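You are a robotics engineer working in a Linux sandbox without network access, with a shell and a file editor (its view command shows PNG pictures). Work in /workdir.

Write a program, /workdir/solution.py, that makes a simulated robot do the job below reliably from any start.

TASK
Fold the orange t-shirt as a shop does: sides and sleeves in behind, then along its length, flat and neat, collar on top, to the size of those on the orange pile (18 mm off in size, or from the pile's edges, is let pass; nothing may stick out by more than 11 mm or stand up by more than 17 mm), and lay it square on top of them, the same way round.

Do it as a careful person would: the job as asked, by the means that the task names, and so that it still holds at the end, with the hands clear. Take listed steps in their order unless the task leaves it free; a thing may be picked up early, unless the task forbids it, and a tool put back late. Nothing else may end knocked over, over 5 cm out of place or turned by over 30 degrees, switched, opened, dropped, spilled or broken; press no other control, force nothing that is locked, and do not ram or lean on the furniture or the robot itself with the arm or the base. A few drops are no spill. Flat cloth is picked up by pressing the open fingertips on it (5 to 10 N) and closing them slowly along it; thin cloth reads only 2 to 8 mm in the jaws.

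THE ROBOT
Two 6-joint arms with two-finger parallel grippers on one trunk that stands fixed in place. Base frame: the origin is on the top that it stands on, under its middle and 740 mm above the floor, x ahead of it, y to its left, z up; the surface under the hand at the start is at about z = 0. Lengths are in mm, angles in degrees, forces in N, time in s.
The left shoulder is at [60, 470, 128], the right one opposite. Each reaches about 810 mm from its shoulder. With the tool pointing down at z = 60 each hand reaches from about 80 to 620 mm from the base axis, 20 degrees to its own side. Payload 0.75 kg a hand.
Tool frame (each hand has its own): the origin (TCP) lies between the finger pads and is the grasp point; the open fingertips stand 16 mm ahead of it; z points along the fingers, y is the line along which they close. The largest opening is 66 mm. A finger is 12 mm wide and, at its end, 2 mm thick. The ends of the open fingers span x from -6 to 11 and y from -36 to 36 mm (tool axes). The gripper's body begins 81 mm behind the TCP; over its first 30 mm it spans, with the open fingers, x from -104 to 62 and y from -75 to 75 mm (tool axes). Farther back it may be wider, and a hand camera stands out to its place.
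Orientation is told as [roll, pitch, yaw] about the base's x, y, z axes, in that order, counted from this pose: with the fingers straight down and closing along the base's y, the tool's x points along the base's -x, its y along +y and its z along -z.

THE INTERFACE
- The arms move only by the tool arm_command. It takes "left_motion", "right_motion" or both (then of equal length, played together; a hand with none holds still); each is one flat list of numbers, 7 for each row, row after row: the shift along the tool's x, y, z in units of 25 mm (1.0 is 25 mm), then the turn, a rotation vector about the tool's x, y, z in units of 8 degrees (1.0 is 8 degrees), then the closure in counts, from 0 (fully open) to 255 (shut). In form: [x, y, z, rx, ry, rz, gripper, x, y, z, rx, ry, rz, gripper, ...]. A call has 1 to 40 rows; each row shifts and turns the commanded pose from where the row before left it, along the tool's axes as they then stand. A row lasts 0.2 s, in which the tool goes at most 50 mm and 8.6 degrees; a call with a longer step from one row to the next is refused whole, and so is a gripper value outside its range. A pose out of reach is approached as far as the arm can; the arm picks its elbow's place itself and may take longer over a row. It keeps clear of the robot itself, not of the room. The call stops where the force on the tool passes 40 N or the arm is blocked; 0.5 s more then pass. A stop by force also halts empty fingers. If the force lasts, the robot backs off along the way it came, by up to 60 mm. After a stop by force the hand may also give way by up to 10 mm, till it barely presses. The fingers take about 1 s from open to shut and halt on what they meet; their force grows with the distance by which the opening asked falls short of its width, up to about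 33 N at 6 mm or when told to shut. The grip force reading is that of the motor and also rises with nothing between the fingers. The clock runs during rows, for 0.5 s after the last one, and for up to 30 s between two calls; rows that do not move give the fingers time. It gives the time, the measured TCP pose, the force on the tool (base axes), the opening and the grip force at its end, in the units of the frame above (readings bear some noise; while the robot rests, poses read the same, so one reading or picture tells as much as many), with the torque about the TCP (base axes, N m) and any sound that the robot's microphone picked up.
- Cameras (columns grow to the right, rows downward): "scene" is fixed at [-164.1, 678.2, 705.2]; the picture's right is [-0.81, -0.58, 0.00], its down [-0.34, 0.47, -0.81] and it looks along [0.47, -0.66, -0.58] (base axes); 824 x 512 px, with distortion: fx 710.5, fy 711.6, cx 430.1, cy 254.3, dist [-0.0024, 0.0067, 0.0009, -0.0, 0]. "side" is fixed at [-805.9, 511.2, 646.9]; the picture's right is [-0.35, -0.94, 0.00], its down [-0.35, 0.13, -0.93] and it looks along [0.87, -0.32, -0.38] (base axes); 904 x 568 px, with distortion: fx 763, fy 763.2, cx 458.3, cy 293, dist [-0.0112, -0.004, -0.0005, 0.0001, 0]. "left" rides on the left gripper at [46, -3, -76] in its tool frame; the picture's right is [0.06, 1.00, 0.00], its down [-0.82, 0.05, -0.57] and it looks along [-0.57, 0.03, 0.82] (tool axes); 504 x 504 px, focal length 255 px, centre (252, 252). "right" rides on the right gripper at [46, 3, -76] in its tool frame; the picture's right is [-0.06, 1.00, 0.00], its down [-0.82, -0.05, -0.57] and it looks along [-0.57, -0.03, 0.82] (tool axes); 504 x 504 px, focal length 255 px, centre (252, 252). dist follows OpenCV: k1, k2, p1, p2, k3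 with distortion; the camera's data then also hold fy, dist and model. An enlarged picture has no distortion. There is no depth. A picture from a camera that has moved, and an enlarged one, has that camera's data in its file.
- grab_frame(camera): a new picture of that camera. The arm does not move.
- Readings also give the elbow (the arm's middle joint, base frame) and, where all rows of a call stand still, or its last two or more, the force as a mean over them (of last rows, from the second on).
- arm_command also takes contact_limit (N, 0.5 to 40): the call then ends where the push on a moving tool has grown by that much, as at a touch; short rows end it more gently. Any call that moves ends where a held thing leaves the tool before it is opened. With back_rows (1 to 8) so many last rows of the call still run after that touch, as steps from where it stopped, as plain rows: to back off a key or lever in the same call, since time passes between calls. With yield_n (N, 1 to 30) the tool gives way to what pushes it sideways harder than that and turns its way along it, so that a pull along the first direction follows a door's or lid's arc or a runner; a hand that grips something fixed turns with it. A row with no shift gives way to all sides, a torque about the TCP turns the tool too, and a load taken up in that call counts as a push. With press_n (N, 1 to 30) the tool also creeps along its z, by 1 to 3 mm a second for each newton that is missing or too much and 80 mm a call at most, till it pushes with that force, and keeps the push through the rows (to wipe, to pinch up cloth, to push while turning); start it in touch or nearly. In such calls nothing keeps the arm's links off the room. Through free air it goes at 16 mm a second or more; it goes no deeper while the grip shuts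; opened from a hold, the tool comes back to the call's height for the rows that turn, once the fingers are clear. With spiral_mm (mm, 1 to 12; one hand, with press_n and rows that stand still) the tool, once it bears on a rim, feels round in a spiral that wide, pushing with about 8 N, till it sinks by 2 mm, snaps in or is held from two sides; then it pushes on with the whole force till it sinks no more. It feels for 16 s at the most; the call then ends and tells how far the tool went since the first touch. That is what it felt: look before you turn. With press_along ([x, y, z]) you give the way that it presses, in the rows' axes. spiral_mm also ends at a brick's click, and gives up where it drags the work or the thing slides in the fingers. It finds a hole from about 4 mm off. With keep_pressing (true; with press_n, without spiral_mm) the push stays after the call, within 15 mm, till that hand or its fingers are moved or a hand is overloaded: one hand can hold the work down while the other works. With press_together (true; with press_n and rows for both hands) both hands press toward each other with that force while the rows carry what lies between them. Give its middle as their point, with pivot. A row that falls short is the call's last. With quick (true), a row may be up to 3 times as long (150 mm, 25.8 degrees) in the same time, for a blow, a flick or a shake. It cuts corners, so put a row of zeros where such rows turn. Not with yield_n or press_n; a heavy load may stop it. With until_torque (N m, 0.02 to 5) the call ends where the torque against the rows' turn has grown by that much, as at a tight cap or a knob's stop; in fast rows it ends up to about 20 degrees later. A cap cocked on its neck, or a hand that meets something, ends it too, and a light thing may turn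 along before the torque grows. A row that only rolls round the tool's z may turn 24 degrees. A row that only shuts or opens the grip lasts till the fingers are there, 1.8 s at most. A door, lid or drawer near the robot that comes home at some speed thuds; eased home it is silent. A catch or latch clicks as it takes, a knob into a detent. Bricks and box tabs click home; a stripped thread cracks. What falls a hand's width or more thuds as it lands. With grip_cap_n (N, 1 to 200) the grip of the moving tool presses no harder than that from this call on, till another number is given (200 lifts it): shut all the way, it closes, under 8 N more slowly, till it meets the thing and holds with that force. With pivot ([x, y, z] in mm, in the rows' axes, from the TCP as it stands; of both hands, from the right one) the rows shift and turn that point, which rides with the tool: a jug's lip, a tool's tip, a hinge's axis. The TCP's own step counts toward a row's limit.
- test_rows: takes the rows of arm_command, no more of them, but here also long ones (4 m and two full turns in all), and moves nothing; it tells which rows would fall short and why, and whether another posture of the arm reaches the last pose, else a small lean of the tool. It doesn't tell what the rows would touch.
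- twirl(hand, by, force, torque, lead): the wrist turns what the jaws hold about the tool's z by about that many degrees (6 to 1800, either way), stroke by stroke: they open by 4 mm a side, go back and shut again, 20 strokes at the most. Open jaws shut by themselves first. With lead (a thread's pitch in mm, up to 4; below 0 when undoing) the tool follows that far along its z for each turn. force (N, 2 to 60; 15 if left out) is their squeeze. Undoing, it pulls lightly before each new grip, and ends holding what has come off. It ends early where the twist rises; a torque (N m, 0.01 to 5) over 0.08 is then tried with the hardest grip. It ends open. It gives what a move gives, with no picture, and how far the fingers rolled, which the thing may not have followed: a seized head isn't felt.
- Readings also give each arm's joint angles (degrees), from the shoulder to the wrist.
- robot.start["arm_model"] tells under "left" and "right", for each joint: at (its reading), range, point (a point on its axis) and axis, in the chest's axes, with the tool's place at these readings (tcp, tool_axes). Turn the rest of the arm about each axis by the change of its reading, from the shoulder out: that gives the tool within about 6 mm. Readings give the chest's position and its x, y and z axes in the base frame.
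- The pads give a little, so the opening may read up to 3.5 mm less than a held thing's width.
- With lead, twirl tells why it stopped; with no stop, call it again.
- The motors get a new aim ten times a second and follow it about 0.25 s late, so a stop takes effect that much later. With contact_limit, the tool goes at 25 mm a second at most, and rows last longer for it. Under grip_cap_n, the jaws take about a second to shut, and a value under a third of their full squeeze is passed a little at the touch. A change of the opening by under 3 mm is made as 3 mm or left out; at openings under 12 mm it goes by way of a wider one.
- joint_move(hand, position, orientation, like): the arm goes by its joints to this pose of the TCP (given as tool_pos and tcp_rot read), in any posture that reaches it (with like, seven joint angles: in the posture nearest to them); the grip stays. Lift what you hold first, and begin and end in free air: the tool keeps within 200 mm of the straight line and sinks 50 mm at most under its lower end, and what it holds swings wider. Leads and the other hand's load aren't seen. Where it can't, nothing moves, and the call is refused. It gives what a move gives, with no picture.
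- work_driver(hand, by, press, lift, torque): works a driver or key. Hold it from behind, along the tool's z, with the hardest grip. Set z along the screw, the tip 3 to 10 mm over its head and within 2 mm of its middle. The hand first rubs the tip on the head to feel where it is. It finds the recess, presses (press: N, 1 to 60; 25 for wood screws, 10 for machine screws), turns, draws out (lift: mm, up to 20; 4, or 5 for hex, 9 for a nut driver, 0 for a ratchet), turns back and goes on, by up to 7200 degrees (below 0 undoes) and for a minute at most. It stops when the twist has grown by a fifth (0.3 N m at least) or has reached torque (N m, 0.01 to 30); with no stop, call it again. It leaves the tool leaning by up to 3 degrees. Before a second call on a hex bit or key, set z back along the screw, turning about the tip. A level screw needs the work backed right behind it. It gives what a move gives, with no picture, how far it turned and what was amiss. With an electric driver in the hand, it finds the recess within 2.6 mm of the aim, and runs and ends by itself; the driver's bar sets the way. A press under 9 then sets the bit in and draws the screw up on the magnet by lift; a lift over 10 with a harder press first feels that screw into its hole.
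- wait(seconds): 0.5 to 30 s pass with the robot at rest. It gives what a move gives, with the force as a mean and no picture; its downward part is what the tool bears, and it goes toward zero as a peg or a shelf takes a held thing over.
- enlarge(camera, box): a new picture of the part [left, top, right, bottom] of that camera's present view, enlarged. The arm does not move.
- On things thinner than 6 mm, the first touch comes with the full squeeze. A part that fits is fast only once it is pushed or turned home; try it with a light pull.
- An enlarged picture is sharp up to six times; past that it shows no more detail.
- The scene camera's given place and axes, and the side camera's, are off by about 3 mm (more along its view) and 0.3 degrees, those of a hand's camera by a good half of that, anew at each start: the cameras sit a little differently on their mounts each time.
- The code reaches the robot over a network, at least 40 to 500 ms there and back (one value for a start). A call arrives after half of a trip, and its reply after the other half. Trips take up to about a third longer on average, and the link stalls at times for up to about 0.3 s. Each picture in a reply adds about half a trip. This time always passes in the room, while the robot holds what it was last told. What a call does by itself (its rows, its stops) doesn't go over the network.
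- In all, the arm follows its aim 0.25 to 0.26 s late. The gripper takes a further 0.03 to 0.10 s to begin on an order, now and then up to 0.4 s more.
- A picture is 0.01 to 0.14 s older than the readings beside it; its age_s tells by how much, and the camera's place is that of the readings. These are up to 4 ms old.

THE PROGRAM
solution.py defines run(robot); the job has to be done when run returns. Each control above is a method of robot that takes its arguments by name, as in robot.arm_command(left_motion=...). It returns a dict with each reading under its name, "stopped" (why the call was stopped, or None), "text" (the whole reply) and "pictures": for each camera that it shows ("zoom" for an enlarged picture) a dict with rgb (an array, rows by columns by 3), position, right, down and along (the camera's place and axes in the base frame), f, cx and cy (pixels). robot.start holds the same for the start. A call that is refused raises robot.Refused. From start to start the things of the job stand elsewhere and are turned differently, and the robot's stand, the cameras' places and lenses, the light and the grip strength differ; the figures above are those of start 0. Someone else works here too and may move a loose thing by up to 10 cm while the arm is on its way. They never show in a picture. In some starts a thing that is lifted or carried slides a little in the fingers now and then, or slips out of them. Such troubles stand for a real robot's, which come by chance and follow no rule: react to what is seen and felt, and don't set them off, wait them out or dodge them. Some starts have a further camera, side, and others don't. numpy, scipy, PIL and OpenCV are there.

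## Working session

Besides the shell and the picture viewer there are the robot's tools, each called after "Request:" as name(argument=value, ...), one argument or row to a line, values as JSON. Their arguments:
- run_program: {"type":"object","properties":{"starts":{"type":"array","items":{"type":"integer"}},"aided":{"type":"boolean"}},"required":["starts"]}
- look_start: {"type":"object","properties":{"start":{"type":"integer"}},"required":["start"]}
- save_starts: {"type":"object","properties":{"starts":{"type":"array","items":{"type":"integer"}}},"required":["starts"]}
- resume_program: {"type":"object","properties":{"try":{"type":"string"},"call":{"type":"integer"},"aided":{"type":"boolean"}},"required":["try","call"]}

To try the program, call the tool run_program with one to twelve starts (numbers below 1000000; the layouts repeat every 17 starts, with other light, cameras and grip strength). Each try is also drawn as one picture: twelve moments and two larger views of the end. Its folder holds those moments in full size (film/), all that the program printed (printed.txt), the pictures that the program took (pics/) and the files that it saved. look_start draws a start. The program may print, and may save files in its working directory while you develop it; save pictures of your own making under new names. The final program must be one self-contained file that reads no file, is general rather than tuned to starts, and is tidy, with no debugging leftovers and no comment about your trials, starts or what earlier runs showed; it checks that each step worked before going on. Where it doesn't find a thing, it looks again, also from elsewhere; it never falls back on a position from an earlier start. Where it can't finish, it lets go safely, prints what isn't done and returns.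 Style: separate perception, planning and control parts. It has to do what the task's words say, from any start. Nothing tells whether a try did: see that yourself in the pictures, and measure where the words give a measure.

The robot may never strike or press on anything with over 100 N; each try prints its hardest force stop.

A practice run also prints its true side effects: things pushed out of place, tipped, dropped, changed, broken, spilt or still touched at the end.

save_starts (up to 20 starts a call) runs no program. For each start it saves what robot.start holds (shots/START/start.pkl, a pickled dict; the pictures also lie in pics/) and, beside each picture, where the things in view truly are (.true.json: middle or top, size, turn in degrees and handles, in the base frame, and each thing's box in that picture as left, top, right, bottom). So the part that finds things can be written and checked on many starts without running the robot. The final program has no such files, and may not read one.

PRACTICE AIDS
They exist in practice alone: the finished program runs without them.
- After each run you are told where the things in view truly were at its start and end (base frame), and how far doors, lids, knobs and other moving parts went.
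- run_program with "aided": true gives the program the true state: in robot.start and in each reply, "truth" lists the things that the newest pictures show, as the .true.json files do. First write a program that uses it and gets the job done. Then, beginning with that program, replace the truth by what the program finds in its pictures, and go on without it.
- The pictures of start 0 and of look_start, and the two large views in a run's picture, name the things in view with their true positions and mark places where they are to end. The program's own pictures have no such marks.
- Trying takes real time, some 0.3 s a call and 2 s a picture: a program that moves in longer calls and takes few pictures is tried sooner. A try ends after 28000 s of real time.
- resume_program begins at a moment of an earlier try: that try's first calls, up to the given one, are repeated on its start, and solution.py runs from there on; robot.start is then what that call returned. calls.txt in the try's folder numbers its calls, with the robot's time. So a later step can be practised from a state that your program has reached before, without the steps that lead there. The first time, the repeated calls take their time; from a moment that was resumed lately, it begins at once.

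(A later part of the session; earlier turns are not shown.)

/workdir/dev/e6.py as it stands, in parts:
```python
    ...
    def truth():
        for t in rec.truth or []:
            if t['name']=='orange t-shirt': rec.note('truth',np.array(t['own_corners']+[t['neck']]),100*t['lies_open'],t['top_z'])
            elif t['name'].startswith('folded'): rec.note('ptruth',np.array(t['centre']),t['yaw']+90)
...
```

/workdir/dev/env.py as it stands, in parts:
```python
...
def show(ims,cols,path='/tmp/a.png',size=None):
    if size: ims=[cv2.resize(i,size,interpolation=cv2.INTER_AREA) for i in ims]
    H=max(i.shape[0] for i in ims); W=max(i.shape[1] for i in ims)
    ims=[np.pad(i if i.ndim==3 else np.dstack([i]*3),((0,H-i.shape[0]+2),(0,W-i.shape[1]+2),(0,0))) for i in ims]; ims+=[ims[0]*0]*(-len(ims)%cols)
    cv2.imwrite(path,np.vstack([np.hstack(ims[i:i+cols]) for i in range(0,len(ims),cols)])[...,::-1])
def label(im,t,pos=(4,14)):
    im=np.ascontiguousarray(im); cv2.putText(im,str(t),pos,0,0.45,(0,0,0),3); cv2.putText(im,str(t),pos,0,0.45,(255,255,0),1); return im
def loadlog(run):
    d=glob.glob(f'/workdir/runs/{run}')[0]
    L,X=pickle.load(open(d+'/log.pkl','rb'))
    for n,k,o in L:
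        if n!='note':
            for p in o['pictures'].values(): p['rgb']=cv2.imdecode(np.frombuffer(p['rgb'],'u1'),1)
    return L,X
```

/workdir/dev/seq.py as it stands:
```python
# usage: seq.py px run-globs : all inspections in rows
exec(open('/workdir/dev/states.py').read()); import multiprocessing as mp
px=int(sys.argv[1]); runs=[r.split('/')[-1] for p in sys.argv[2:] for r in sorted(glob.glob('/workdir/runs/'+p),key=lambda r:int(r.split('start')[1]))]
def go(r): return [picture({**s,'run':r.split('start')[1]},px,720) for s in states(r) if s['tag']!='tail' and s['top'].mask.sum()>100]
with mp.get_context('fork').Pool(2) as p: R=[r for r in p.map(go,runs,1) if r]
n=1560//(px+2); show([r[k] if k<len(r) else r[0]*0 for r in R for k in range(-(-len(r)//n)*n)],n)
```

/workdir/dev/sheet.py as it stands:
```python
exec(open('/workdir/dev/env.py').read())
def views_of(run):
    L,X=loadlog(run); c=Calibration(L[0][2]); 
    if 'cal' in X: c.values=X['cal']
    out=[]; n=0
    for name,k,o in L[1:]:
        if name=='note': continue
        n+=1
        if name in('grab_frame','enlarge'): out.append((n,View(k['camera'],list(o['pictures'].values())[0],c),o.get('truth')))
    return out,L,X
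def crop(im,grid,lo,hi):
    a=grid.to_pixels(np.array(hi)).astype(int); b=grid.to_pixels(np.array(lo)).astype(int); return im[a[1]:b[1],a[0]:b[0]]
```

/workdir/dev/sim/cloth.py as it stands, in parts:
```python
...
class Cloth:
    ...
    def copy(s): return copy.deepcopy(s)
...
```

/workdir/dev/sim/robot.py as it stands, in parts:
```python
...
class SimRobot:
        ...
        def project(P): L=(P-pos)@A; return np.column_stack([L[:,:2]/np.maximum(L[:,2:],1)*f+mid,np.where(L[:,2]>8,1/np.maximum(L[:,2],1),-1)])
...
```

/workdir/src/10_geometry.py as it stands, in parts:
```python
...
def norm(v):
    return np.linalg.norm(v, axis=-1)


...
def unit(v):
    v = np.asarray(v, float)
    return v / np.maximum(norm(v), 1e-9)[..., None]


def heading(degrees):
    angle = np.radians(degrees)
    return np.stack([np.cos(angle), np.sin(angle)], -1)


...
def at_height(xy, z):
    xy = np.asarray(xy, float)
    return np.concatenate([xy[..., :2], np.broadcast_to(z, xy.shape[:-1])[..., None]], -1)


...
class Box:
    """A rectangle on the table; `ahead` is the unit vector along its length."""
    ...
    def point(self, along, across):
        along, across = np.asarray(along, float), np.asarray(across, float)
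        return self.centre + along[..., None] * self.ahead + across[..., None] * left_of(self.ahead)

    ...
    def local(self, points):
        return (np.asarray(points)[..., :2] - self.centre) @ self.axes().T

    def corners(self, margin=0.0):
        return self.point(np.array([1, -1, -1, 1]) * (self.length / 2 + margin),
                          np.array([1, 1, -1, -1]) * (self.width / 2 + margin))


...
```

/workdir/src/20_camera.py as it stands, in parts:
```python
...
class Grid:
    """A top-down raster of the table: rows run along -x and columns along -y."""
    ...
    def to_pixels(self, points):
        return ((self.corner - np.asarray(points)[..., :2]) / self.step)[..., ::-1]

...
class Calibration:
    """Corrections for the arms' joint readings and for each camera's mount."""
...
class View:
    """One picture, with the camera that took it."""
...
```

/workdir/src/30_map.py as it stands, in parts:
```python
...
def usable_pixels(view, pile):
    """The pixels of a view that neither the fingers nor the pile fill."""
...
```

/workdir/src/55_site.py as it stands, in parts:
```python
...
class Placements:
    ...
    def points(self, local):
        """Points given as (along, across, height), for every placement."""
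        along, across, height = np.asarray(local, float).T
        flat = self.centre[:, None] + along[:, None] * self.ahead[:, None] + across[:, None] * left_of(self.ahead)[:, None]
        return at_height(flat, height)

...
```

View /tmp/a.png

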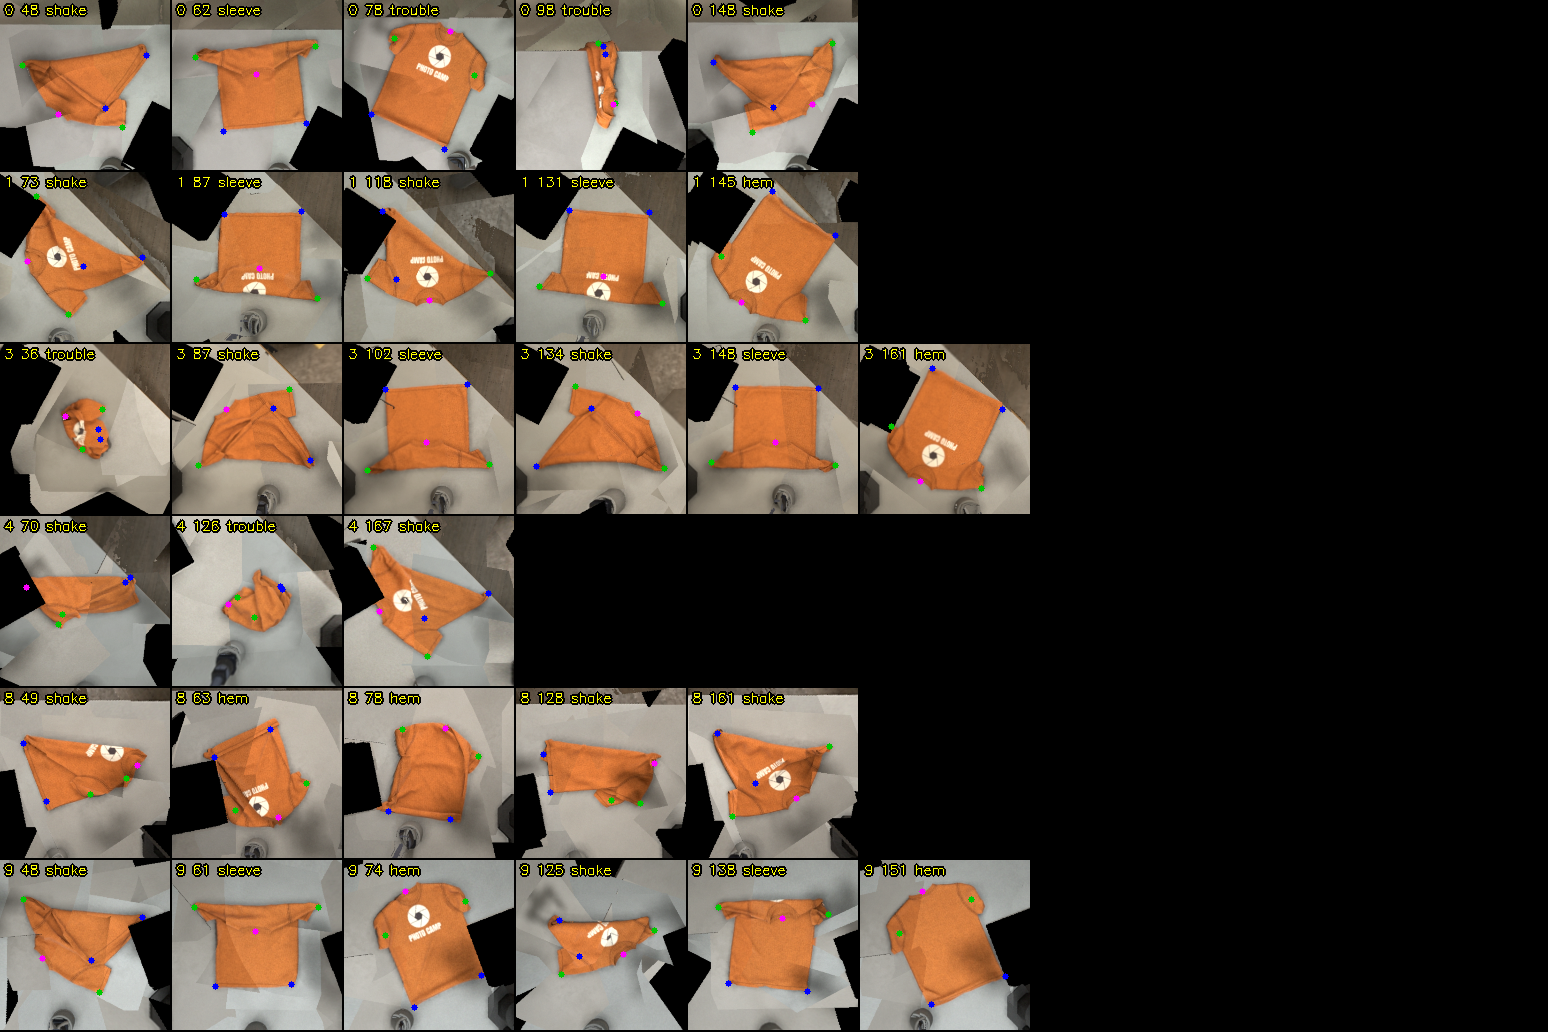

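```bash
cd /workdir; export OMP_NUM_THREADS=1; python3 dev/seq.py 215 014_start5 014_start6 014_start12 014_start13 014_start14; for s in 0 1 3 4 8 9; do echo "== $s"; grep "^# " runs/014_start$s/trace.txt | grep -v "truth\|zoomed\|calib\|^# pile\|lay plan\|^# draw\|^# tail\|^# pinched\|^# placed\|^# {" | sed 's/\.0\b//g; s/^# //' | cut -c1-170 | tr '\n' '|' ; echo; done
```

```text
== 0
seen   None  |options []|span 418.8|span 500.4|shake 500.4 [498, 112] 7.5 4.1|inspect shake 4|seen collar  None  |options [(999, False, 'l'), (49, False, 'r'), (46, False, 'l'), (999, False, 'r')]|lay sleeve left [[452.8, 347.2, 0], [216.5, -30, 0]] [450, 80] 7.5|inspect sleeve 4|seen  hem 346.2 up |options [(19, True, 'l'), (64, True, 'r')]|lay hem left [[221.4, 220.8, 0], [254.3, -93.7, 0]] [354, 128] -22.5|trouble the arms were stopped on their way|inspect trouble 4|seen collar hem 345.5 up flat|first options [(999, 1, 'l', False), (999, 1, 'l', True), (999, 1, 'r', False), (999, 1, 'r', True), (29, -1, 'l', False), (188, -1, 'l', True), (17, -1, 'r', False), (15|first False right -1 [[501.1, -41.4, 0], [116.3, 121.9, 0]] [370, 32] -75|trouble the arms were stopped on their way|inspect trouble 4|seen   None  |options []|span 312.9|span 433.2|span 347.8|shake 487.6 [498, 112] 7.5 5.4|inspect shake 4|gave up the shirt could not be spread and folded|
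== 1
seen   None  |options []|span 336.8|span 398.1|span 406|shake 485.4 [450, -128] -30 26.8|inspect shake 4|seen collar  None up |options [(61, False, 'l'), (49, False, 'r'), (56, False, 'l'), (58, False, 'r')]|lay sleeve right [[119.4, -43.9, 0], [542.2, 52.2, 0]] [210, -32] 172.5|inspect sleeve 4|seen   None  |options []|span 425.1|span 477.6|shake 477.6 [466, -112] -30 18.7|inspect shake 4|seen collar  None up |options [(999, False, 'l'), (46, False, 'r'), (52, False, 'l'), (999, False, 'r')]|lay sleeve right [[336.5, -305.1, 0], [328.9, 159.9, 0]] [210, -32] 172.5|inspect sleeve 4|seen  hem 337.1 up |options [(999, True, 'l'), (23, True, 'r')]|lay hem right [[427.3, -211.6, 0], [446.9, 94.8, 0]] [290, -16] 150|inspect hem 4|gave up the shirt could not be spread and folded|
== 3
seen   None  |options []|trouble the arms were stopped on their way|inspect trouble 4|seen   None  |options []|span 430.1|span 441.8|span 435.5|shake 467.3 [130, 48] 180 10.6|inspect shake 4|seen collar  None  |options [(52, False, 'l'), (999, False, 'r'), (999, False, 'l'), (46, False, 'r')]|lay sleeve right [[431.7, -79.4, 0], [150.2, 265, 0]] [226, 48] 180|inspect sleeve 4|seen   None  |options []|span 472|span 487.3|shake 487.3 [130, 48] 180 9.8|inspect shake 4|seen collar  None  |options [(53, False, 'l'), (76, False, 'r'), (78, False, 'l'), (47, False, 'r')]|lay sleeve right [[144.7, -185.2, 0], [454.7, 154.8, 0]] [226, 48] 180|inspect sleeve 4|seen  hem 345.7 up |options [(86, True, 'l'), (21, True, 'r')]|lay hem right [[436.8, -128.9, 0], [444.3, 186.6, 0]] [306, 80] 157.5|inspect hem 4|gave up the shirt could not be spread and folded|
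== 4
seen   None  |options []|span 331.2|span 447.7|span 436.4|shake 428.7 [482, 16] 0 13.3|inspect shake 4|seen   None  |options []|span 433.7|span 400.1|span 465.4|shake 419.3 [482, 16] 0 14.1|trouble the left hand holds no cloth|inspect trouble 4|seen   None  |options []|span 348.8|span 423|span 498.3|shake 498.3 [498, -32] -22.5 18.4|inspect shake 4|gave up the shirt could not be spread and folded|
== 8
seen   None  |options []|span 407.3|span 491.3|shake 491.3 [482, -112] -7.5 5.4|inspect shake 4|seen  hem 332.9  |options [(26, True, 'l'), (23, True, 'r')]|lay hem right [[225.8, 14.2, 0], [506.4, 103.2, 0]] [274, -16] -157.5|inspect hem 4|seen  hem 346.4  |options [(17, True, 'l'), (66, True, 'r')]|lay hem left [[401.3, 194.5, 0], [525.5, -73.9, 0]] [306, -80] -7.5|inspect hem 4|seen   None  |options []|span 442|span 445.6|span 381.1|shake 442.4 [482, -112] -7.5 6|inspect shake 4|seen   None  |options []|span 366.7|span 484.8|shake 484.8 [482, -112] -7.5 4.8|inspect shake 4|gave up the shirt could not be spread and folded|
== 9
seen   None  |options []|span 402.1|span 496|shake 496 [482, -96] -7.5 4.9|inspect shake 4|seen collar  None  |options [(73, False, 'l'), (49, False, 'r'), (46, False, 'l'), (71, False, 'r')]|lay sleeve left [[509.3, 145.7, 0], [148, -148.2, 0]] [450, 0] 0|inspect sleeve 4|seen  hem 325.7 up |options [(18, True, 'l'), (73, True, 'r')]|lay hem left [[225.9, 154.4, 0], [225, -141.3, 0]] [354, -96] 22.5|inspect hem 4|seen  hem 321.8 up |options [(999, True, 'l'), (999, True, 'r')]|span 388.2|span 443|span 432.1|shake 380 [482, 0] 0 9.9|inspect shake 4|seen collar  None  |options [(999, False, 'l'), (48, False, 'r'), (46, False, 'l'), (999, False, 'r')]|lay sleeve left [[263.6, 145.1, 0], [463, -190.9, 0]] [450, 0] 0|inspect sleeve 4|seen  hem 332.3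 up |options [(18, True, 'l'), (67, True, 'r')]|lay hem left [[237.1, 157, 0], [204.3, -143.6, 0]] [354, -96] 22.5|inspect hem 4|gave up the shirt could not be spread and folded|
```

View /tmp/a.png

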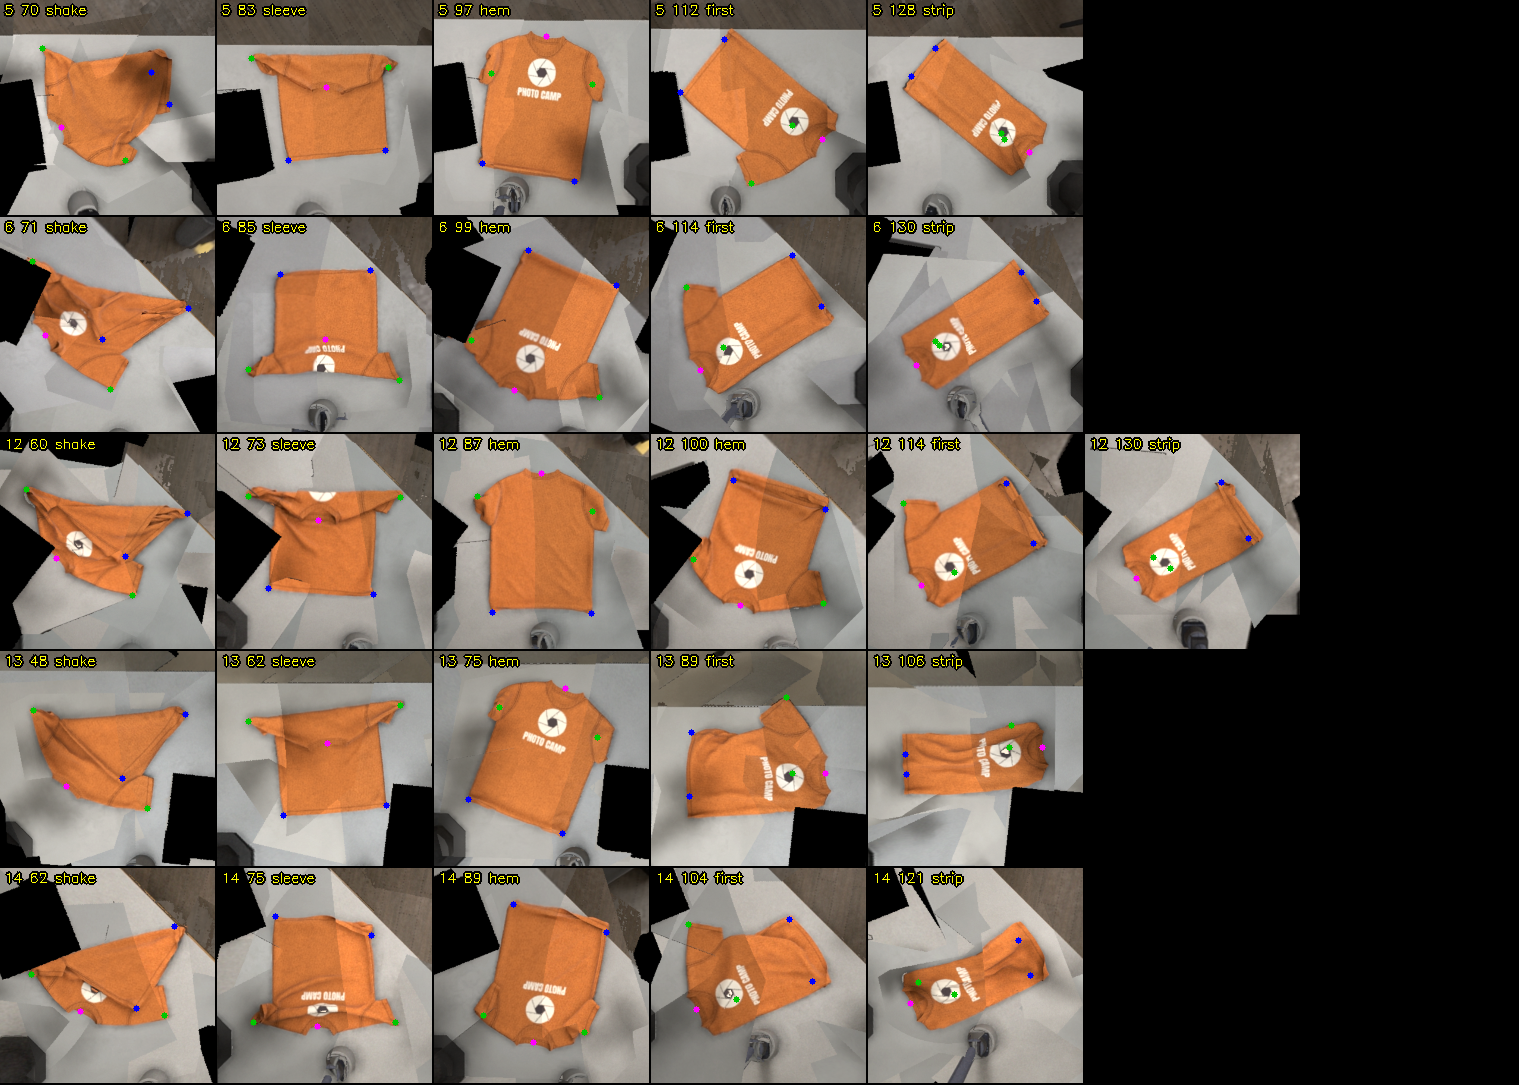

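```bash
cd /workdir; export OMP_NUM_THREADS=1; for s in 5 6 12 13 14; do echo "== $s"; head -1 runs/014_start$s/trace.txt | cut -c1-300; awk '/first options/{p=1} p' runs/014_start$s/trace.txt | grep "^# \|STOP" | grep -v "zoomed\|first options" | sed 's/\.0\b//g; s/^# //; s/, /,/g' | uniq | cut -c1-190 ; done | awk '!(/^truth/ && seen[$0]++)' | grep -v "^ptruth.*,10\]" | head -150
```

```text
== 5
# {'hem_lean': 0.0, 'hem_stroke': 35.0, 'hem_open': 20.0, 'hem_z': 7.0, 'waist_lean': 35.0, 'waist_stroke': 25.0, 'waist_z': 18.0, 'back': 'drag'}
lay plan side 45 35.4 -119.6
first False right 1 [[499.9,-4.5,0],[85.8,52.7,0]] [338,-144] -127.5
pinched right [-0.2,1.8,0.3] 3.2 [26.2,-0.2] 5.7 left [-0.1,-0.3,-1.2] 3.5 [-33.4,4.6] 5.8
placed right [290.4,-358.2,12.4] [-0.4,-0.4,1.6] [-7.5,7.5] -0.1 left [551.1,-22.9,14.1] [-1.8,2.3,-0.1] [19.8,-20.2] -0.6
inspect first 4
truth [[540,5,2],[360,153,6],[55,-85,10],[250,-222,1],[202,-324,2]] 79 22
half 105.7 -1.7 2 478 [5.9,0] -234 222
tuck plan 5.6
second right [[131.7,-235.2,0],[403.3,98.1,0]] [340.3,-138.2] -129.2
pinched right [0.9,0.6,-1.4] 6.5 [-9.5,-11.6] 9.1 left [0.8,-0.8,-0.7] 6.8 [2.4,2.9] 6.8
placed right [128.3,-238.1,13.8] [0.8,-0.2,0.2] [-7.1,5.2] 4.3 left [403.9,100.5,11.4] [1.9,0.7,2.6] [7.5,-7.5] -4
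inspect strip 4
truth [[534,7,2],[440,87,2],[228,-224,4],[249,-216,1],[187,-308,2]] 57 29
ptruth [273,269,31] 192
ptruth [273,269,31] 192
strip 480.5 212 0.4 3 1.9 [4.6,-8.1]
pileat [271.9,272.7] -169.8 232 209 34.8 4
ptruth [273,269,31] 192
drag plan 0.3 [15,30]
dragged [-4.2,-4.3,6.1] 8.9
pileat [264.6,243.5] -170.3 233 212 35.1 4
ptruth [266,240,31] 192
lay plan waist 40 37 -41.4
stack [[381.7,-164.5,0],[291.4,-91.7,0]] [333.4,-132] -128.9 [264.6,243.5] -170.3
pinched right [0.4,-2.4,-1.6] 3.2 [-20.4,16.5] 10.2 left [-0.2,-1.5,-2.7] 2 [8.8,-7.1] 6
placed right [379.6,203.6,58.3] [0.6,-1.1,1.7] [5.2,52.1] 0.9 left [360.9,320.4,59] [-1,0.4,1] [-22.5,-22.5] -0.5
pileat [265.7,233.5] -164.9 241 241 69 4
truth [[198,115,28],[139,294,37],[153,299,47],[181,166,42],[156,195,39]] 31 87
ptruth [268,240,31] 194
ptruth [268,240,31] 194
stacked [0.6,10.1] 5.4 241 241 69
drag plan 0.3 [-16.3,-34.7]
dragged [4.5,14.3,8.7] 7.4
pileat [265.5,258.9] -159.9 250.3 243 58.8 4
truth [[203,128,28],[141,306,39],[156,312,47],[184,184,42],[158,216,42]] 31 87
ptruth [271,253,31] 194
ptruth [271,253,31] 194
home 14.1 10.8
== 6
# {'side_stroke': 25.0, 'side_open': 20.0, 'side_z': 10.0, 'hem_lean': 45.0, 'hem_stroke': 30.0, 'hem_open': 20.0, 'hem_z': 8.0, 'waist_stroke': 30.0, 'waist_z': 20.0, 'waist_w': 48.0, 'back': 'drag'}
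lay plan side 45 30.1 -35.2
first False left 1 [[158.7,72.8,0],[529.9,-99,0]] [242,-32] 120
pinched left [-0.4,0.2,-0.7] 3.2 [-17,7.9] 10 right [-0.9,0.2,-3.2] 2.8 [10.2,-4.7] 6.7
placed left [64.2,91,8.8] [0.2,-0.4,1.2] [-34.8,-7.5] 2.7 right [273,-270.9,9.1] [-0.1,0.4,0.9] [7.5,7.5] -3.2
inspect first 4
truth [[326,-252,9],[497,-157,8],[389,201,9],[186,76,1],[110,154,2]] 75 27
half 111.1 2.8 3.9 478.5 [2.8,4.9] -237 215
tuck plan 5.6
second left [[218.1,184.1,0],[448.1,-173.3,0]] [241.8,-38.4] 122.8
pinched left [2.4,1.8,-0.4] 7 [0,0] 10.5 right [0.8,1.4,-0.3] 6.8 [2,-3.2] 6.3
placed left [215.6,188.7,5.3] [0.3,-1.2,4.7] [-7.5,-7.5] -0.7 right [451.9,-175.8,9] [-1.7,-0.8,1] [0,0] 1.1
inspect strip 4
truth [[331,-249,4],[430,-199,1],[199,90,11],[186,76,1],[118,155,2]] 56 30
strip 476.5 209.8 1.6 2.3 5.1 [3.6,2.1]
pileat [496.7,413.8] 148.9 231.1 210 33.7 4
ptruth [497,414,31] 149
drag plan 0.3 [-135,255]
dragged [-11.9,-8.8,8] 8.6
pileat [493.4,132.1] 149 233 208 34.6 4
ptruth [494,132,31] 150
lay plan waist 40 38.6 25.9
stack [[209.1,-70.6,0],[289.5,-18.1,0]] [246.5,-40.2] 123.1 [493.4,132.1] 149
pinched right [-2.5,-2.1,-2.8] 7.2 [3.1,2] 11.6 left [3.5,2.1,-0.8] 2.2 [-22,-14.3] 7.2
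gave up the arms were stopped on their way
160 arm_command rows=10 t=355.4 real=23 {} l:[346.8,150.1,183.1] F[-0.4,1,2.2] g2.2 STOP stopped in row 10 (left hand): the force on the tool passed its limit at 44 N (the readings are from 
== 12
# {'hem_lean': 45.0, 'hem_stroke': 30.0, 'hem_open': 20.0, 'hem_z': 8.0, 'waist_stroke': 30.0, 'waist_z': 20.0, 'waist_w': 48.0, 'back': 'drag'}
lay plan side 45 33.6 -41.5
first False left 1 [[149.9,25.4,0],[520.6,-98.9,0]] [258,-16] 120
pinched left [-0.3,-0,-3.6] 3 [-21.3,7.2] 6 right [-1.3,0.4,-6.7] 7.9 [7.1,-2.4] 11.1
placed left [84.8,99.5,10.2] [0.1,-0.7,3.8] [-27.3,-7.5] 0.1 right [284.5,-246.2,12.6] [-0.1,-0.5,1.4] [7.5,7.5] -4.1
inspect first 4
truth [[282,-207,6],[484,-115,31],[417,229,10],[183,58,1],[141,169,2]] 70 31
half 101.2 0.1 2.8 443.5 [11.2,4.8] -202 223
tuck plan 2.8
second left [[254,203.7,0],[453.8,-140.5,0]] [271.5,-26.7] 120.1
120 arm_command rows=5 t=248.9 real=21 {} l:[253.6,203.1,18.6] F[1.2,-2.3,5.2] g8.6 r:[454.1,-139,18.7] F[-3.5,-3.8,0.7] g5.6 STOP stopped in row 3 (left hand): the held thing left the tool;
pinched left [-0.6,2.6,-2.8] 8.6 [0,0] 13.4 right [-1.6,0.2,-5.6] 5.6 [1.9,-3.2] 9.4
placed left [252.2,206.8,13.5] [-0.2,0.3,0.5] [-7.5,0] 3.8 right [456.4,-142.5,14.1] [-0.6,-1.5,-0.1] [0,0] -0.1
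inspect strip 4
truth [[284,-205,7],[475,-111,8],[220,116,1],[183,60,1],[151,173,2]] 53 33
strip 440.5 215.1 2.5 4.4 19.5 [10.9,3.5]
pileat [339.5,433.5] 142.5 228 209 39 4
ptruth [335,434,31] 143
drag plan 0.3 [-300,120]
dragged [-5,-7.3,4.8] 8.2
pileat [507,165.6] 139.4 232 210 35.9 4
ptruth [505,165,31] 141
lay plan waist 40 38 19.1
stack [[235.5,-53.5,0],[318.4,-5.1,0]] [274.4,-25] 120.2 [507,165.6] 139.4
pinched right [-2.8,0.4,-4.1] 6.9 [6.5,3.8] 8.9 left [2.2,1.9,-3.6] 2 [-19.4,-11.3] 8.1
placed right [554.3,60.3,61.5] [1.4,-2.4,0.5] [45,22.5] 2.4 left [617.4,126,59.7] [3.3,7.8,2.3] [7.1,-27.7] 0.6
gave up the pile isn't seen
== 13
# {'side_stroke': 25.0, 'side_open': 20.0, 'side_z': 10.0, 'waist_lean': 35.0, 'waist_open': 36.0, 'waist_z': 18.0, 'waist_w': 70.0, 'back': 'drag'}
lay plan side 45 10069.6 -61
lay plan side 15 48.5 -61
first False right -1 [[507.4,-50.9,0],[117.5,102.7,0]] [418,32] -82.5
pinched right [0.2,-0.4,-6] 4.2 [18.2,-4.5] 7.5 left [0.8,-0.8,-3.6] 2.2 [-24.4,9.6] 7.1
placed right [351.5,-177.9,5.9] [0.9,-0.5,4.1] [7.5,7.5] 0.2 left [295.1,245,8.3] [1.6,-0,1.7] [7.5,0] -1.9
inspect first 4
truth [[574,248,2],[358,255,2],[437,-94,11],[693,-73,-3],[438,-202,2]] 77 36
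half 116.6 4 1.6 473 [2.9,5.7] -221 219
tuck plan 0.5
second right [[522,-167.1,0],[496.4,246.1,0]] [409,31.3] -86.5
pinched right [1.1,0.6,-3.7] 7 [0,0] 8.8 left [-0.4,1,1.3] 2 [0,0] 8
placed right [521,-169.1,6.3] [1.2,-2,3.7] [0,0] 1.5 left [496.8,248.6,9.3] [-0.7,1.6,0.7] [0,0] 0.3
inspect strip 4
truth [[434,254,2],[366,252,2],[456,-94,1],[531,-100,1],[457,-207,2]] 52 36
ptruth [179,-212,31] -4
ptruth [179,-212,31] -4
strip 470.5 200.4 1.4 13.4 8.4 [6.2,18.4]
pileat [174.2,-212.2] -6.5 233 211 35.7 4
drag plan 0.6 [-15,30]
dragged [-4.9,5.3,4.1] 8.9
pileat [165.8,-186.6] -5.8 232 211 34.9 4
lay plan waist 40 51.4 80.4
stack [[477.2,41.3,0],[337.5,32.1,0]] [407.6,31.7] -86.2 [165.8,-186.6] -5.8
pinched left [-1.5,1.2,-2.7] 3.9 [7.5,0.5] 7.8 right [2.3,-2.7,-6.9] 2.8 [26.2,1.7] 7.8
placed left [69.7,-103.6,52.3] [-3,-0.5,7.7] [-42.3,-37.5] 0.2 right [50.4,-247,57.6] [1.6,-0.3,2.4] [-19.8,15] -1.1
pileat [177.6,-193.4] -7.5 254 217 75.7 4
truth [[267,-135,44],[238,-299,29],[225,-250,52],[248,-143,51],[323,-205,39]] 33 83
stacked [12.4,-5.6] -1.7 254 217 75.7
home 19.3 -1.4
== 14
# {'side_lean': 35.0, 'side_stroke': 20.0, 'side_open': 20.0, 'side_z': 10.0, 'hem_lean': 0.0, 'hem_stroke': 35.0, 'hem_open': 20.0, 'hem_z': 7.0, 'waist_open': 36.0, 'back': 'drag'}
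lay plan side 45 32.9 -55.7
first False left 1 [[137.7,27.2,0],[542.9,-57.6,0]] [210,16] 112.5
pinched left [-0.3,-0.6,-4.1] 3.1 [-25.7,5.4] 7.7 right [0.9,-1.4,-3.9] 2.7 [22.4,-1.7] 5.4
placed left [49,163.8,7.9] [0,-0.8,2.1] [-27.3,-14.6] 3.5 right [210.4,-226,9.6] [0.1,-0.8,0.4] [17.3,15] 0.9
inspect first 4
truth [[204,-165,2],[412,-88,2],[397,253,6],[144,92,1],[112,226,2]] 72 29
half 113.7 1.6 4 460 [2.9,-4.9] -200 222
tuck plan 4.4
second left [[212.8,240.4,0],[375.5,-122.8,0]] [205.7,10.4] 114.1
pinched left [0.3,2.7,-1.8] 5.5 [0,0] 14.2 right [-0.3,0.5,0.7] 2 [1.5,-3.4] 8.1
placed left [212.7,244.7,9.3] [-1.5,-0.6,0.7] [-22.5,-7.5] 1.4 right [379.8,-127.3,10.3] [-2.6,0.8,-0.3] [-22.5,-7.5] -0.1
inspect strip 4
truth [[208,-163,2],[328,-123,6],[187,214,1],[145,92,1],[116,239,2]] 51 43
ptruth [513,423,31] 114
ptruth [513,423,31] 114
strip 460 193.1 5.3 6.5 20.8 [9.9,-12.9]
pileat [511.3,420.8] 115.3 236 208 36.3 4
ptruth [513,423,31] 114
drag plan 0.2 [-270,225]
dragged [-14.3,-7.7,4.6] 15.2
pileat [433,87.1] 112.1 232 nan 35.8 4
ptruth [438,91,31] 114
```

```bash
cd /workdir; export OMP_NUM_THREADS=1; cat > dev/packets.py <<'E'
# usage: packets.py px tags run-globs : top view and the enlarged pictures at these tags
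exec(open('/workdir/dev/tops.py').read().split("if __name__")[0])
px=int(sys.argv[1]); tags=sys.argv[2].split(','); rows=[]
for run in [r.split('/')[-1] for p in sys.argv[3:] for r in sorted(glob.glob('/workdir/runs/'+p),key=lambda r:int(r.split('start')[1]))]:
    L,X=loadlog(run); c=Calibration(L[0][2]); c.values=X.get('cal',c.values); views=[]; zooms=[]; truth={}; m=4; n=0
    for name,k,o in L[1:]:
        n+=name!='note'
        if name=='grab_frame': views.append(View(k['camera'],list(o['pictures'].values())[0],c)); zooms=[]
        if name=='enlarge': zooms.append(o['pictures']['zoom']['rgb'])
        if name in('grab_frame','enlarge'):
            for t in o.get('truth') or []: truth[t['name'][:3]+str(t['centre'][2]>20 or t['name'][0]=='o')]=t
        if name=='note' and o.startswith(('inspect','pileat')): m=int(o.split()[-1])
        if name=='note' and o.startswith('zoomed') and o.split()[1] in tags:
            tag=o.split()[1]; t=truth['oraTrue']; final=tag not in('first','strip'); p=truth.get('folTrue')
            if final: B=Box(np.array(p['centre'][:2]),heading(p['yaw']+90.),244.,215.); size=340.
            else: H=np.array(t['own_corners'][:2]).mean(0)[:2]; N=np.array(t['neck'][:2]); B=Box((H+N)/2+7*unit(N-H),unit(N-H),484.,215.); size=560.
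            g=Grid((-size/2,-size/2),(size/2,size/2),size/px); P=at_height(B.point(*np.moveaxis(g.points(),-1,0)),52. if final else 8.)
            best=np.zeros(g.shape); im=np.zeros(g.shape+(3,),'u1')
            V_=views[-m:]; sc=[]
            for v in V_:
                q=v.project(P).astype('f4'); ok=cv2.remap(usable_pixels(v,None).astype('f4'),q,None,1)>0.9; s=v.position-at_height(B.centre,50.); w=ok*(ok.mean()**3*(s[2]/norm(s))**3+1e-6)
                im[w>best]=cv2.remap(v.rgb,q,None,cv2.INTER_CUBIC)[w>best]; best=np.maximum(best,w)
            im=np.clip(im*(215/np.percentile(im[...,0],85)),0,255).astype('u1')[:px,:px].copy()
            cv2.polylines(im,[g.to_pixels(B.local(B.corners())).round().astype(np.int32)],True,(0,255,255),1)
            for q,col in zip(t['own_corners']+[t['neck']],[(0,0,255)]*2+[(0,200,0)]*2+[(255,0,255)]): cv2.circle(im,tuple(g.to_pixels(B.local(np.array(q))).round().astype(int).tolist()),3,col,-1)
            row=[label(im,f"{run.split('start')[1]} {n} {tag} z{t['top_z']}")]
            for z in (zooms+[im*0]*2)[:int(os.environ.get('Z',2))]:
                f=px/max(z.shape[:2]); z=cv2.resize(z,None,fx=f,fy=f,interpolation=cv2.INTER_AREA); row.append(np.clip(z*(215/max(np.percentile(z[...,0],85),1)),0,255).astype('u1'))
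            rows+=row
k=int(os.environ.get('Z',2))+1; show(rows,1560//(px+2)//k*k)
E
Z=1 python3 dev/packets.py 385 stacked,back '014*'
```

```text
(no output)
```

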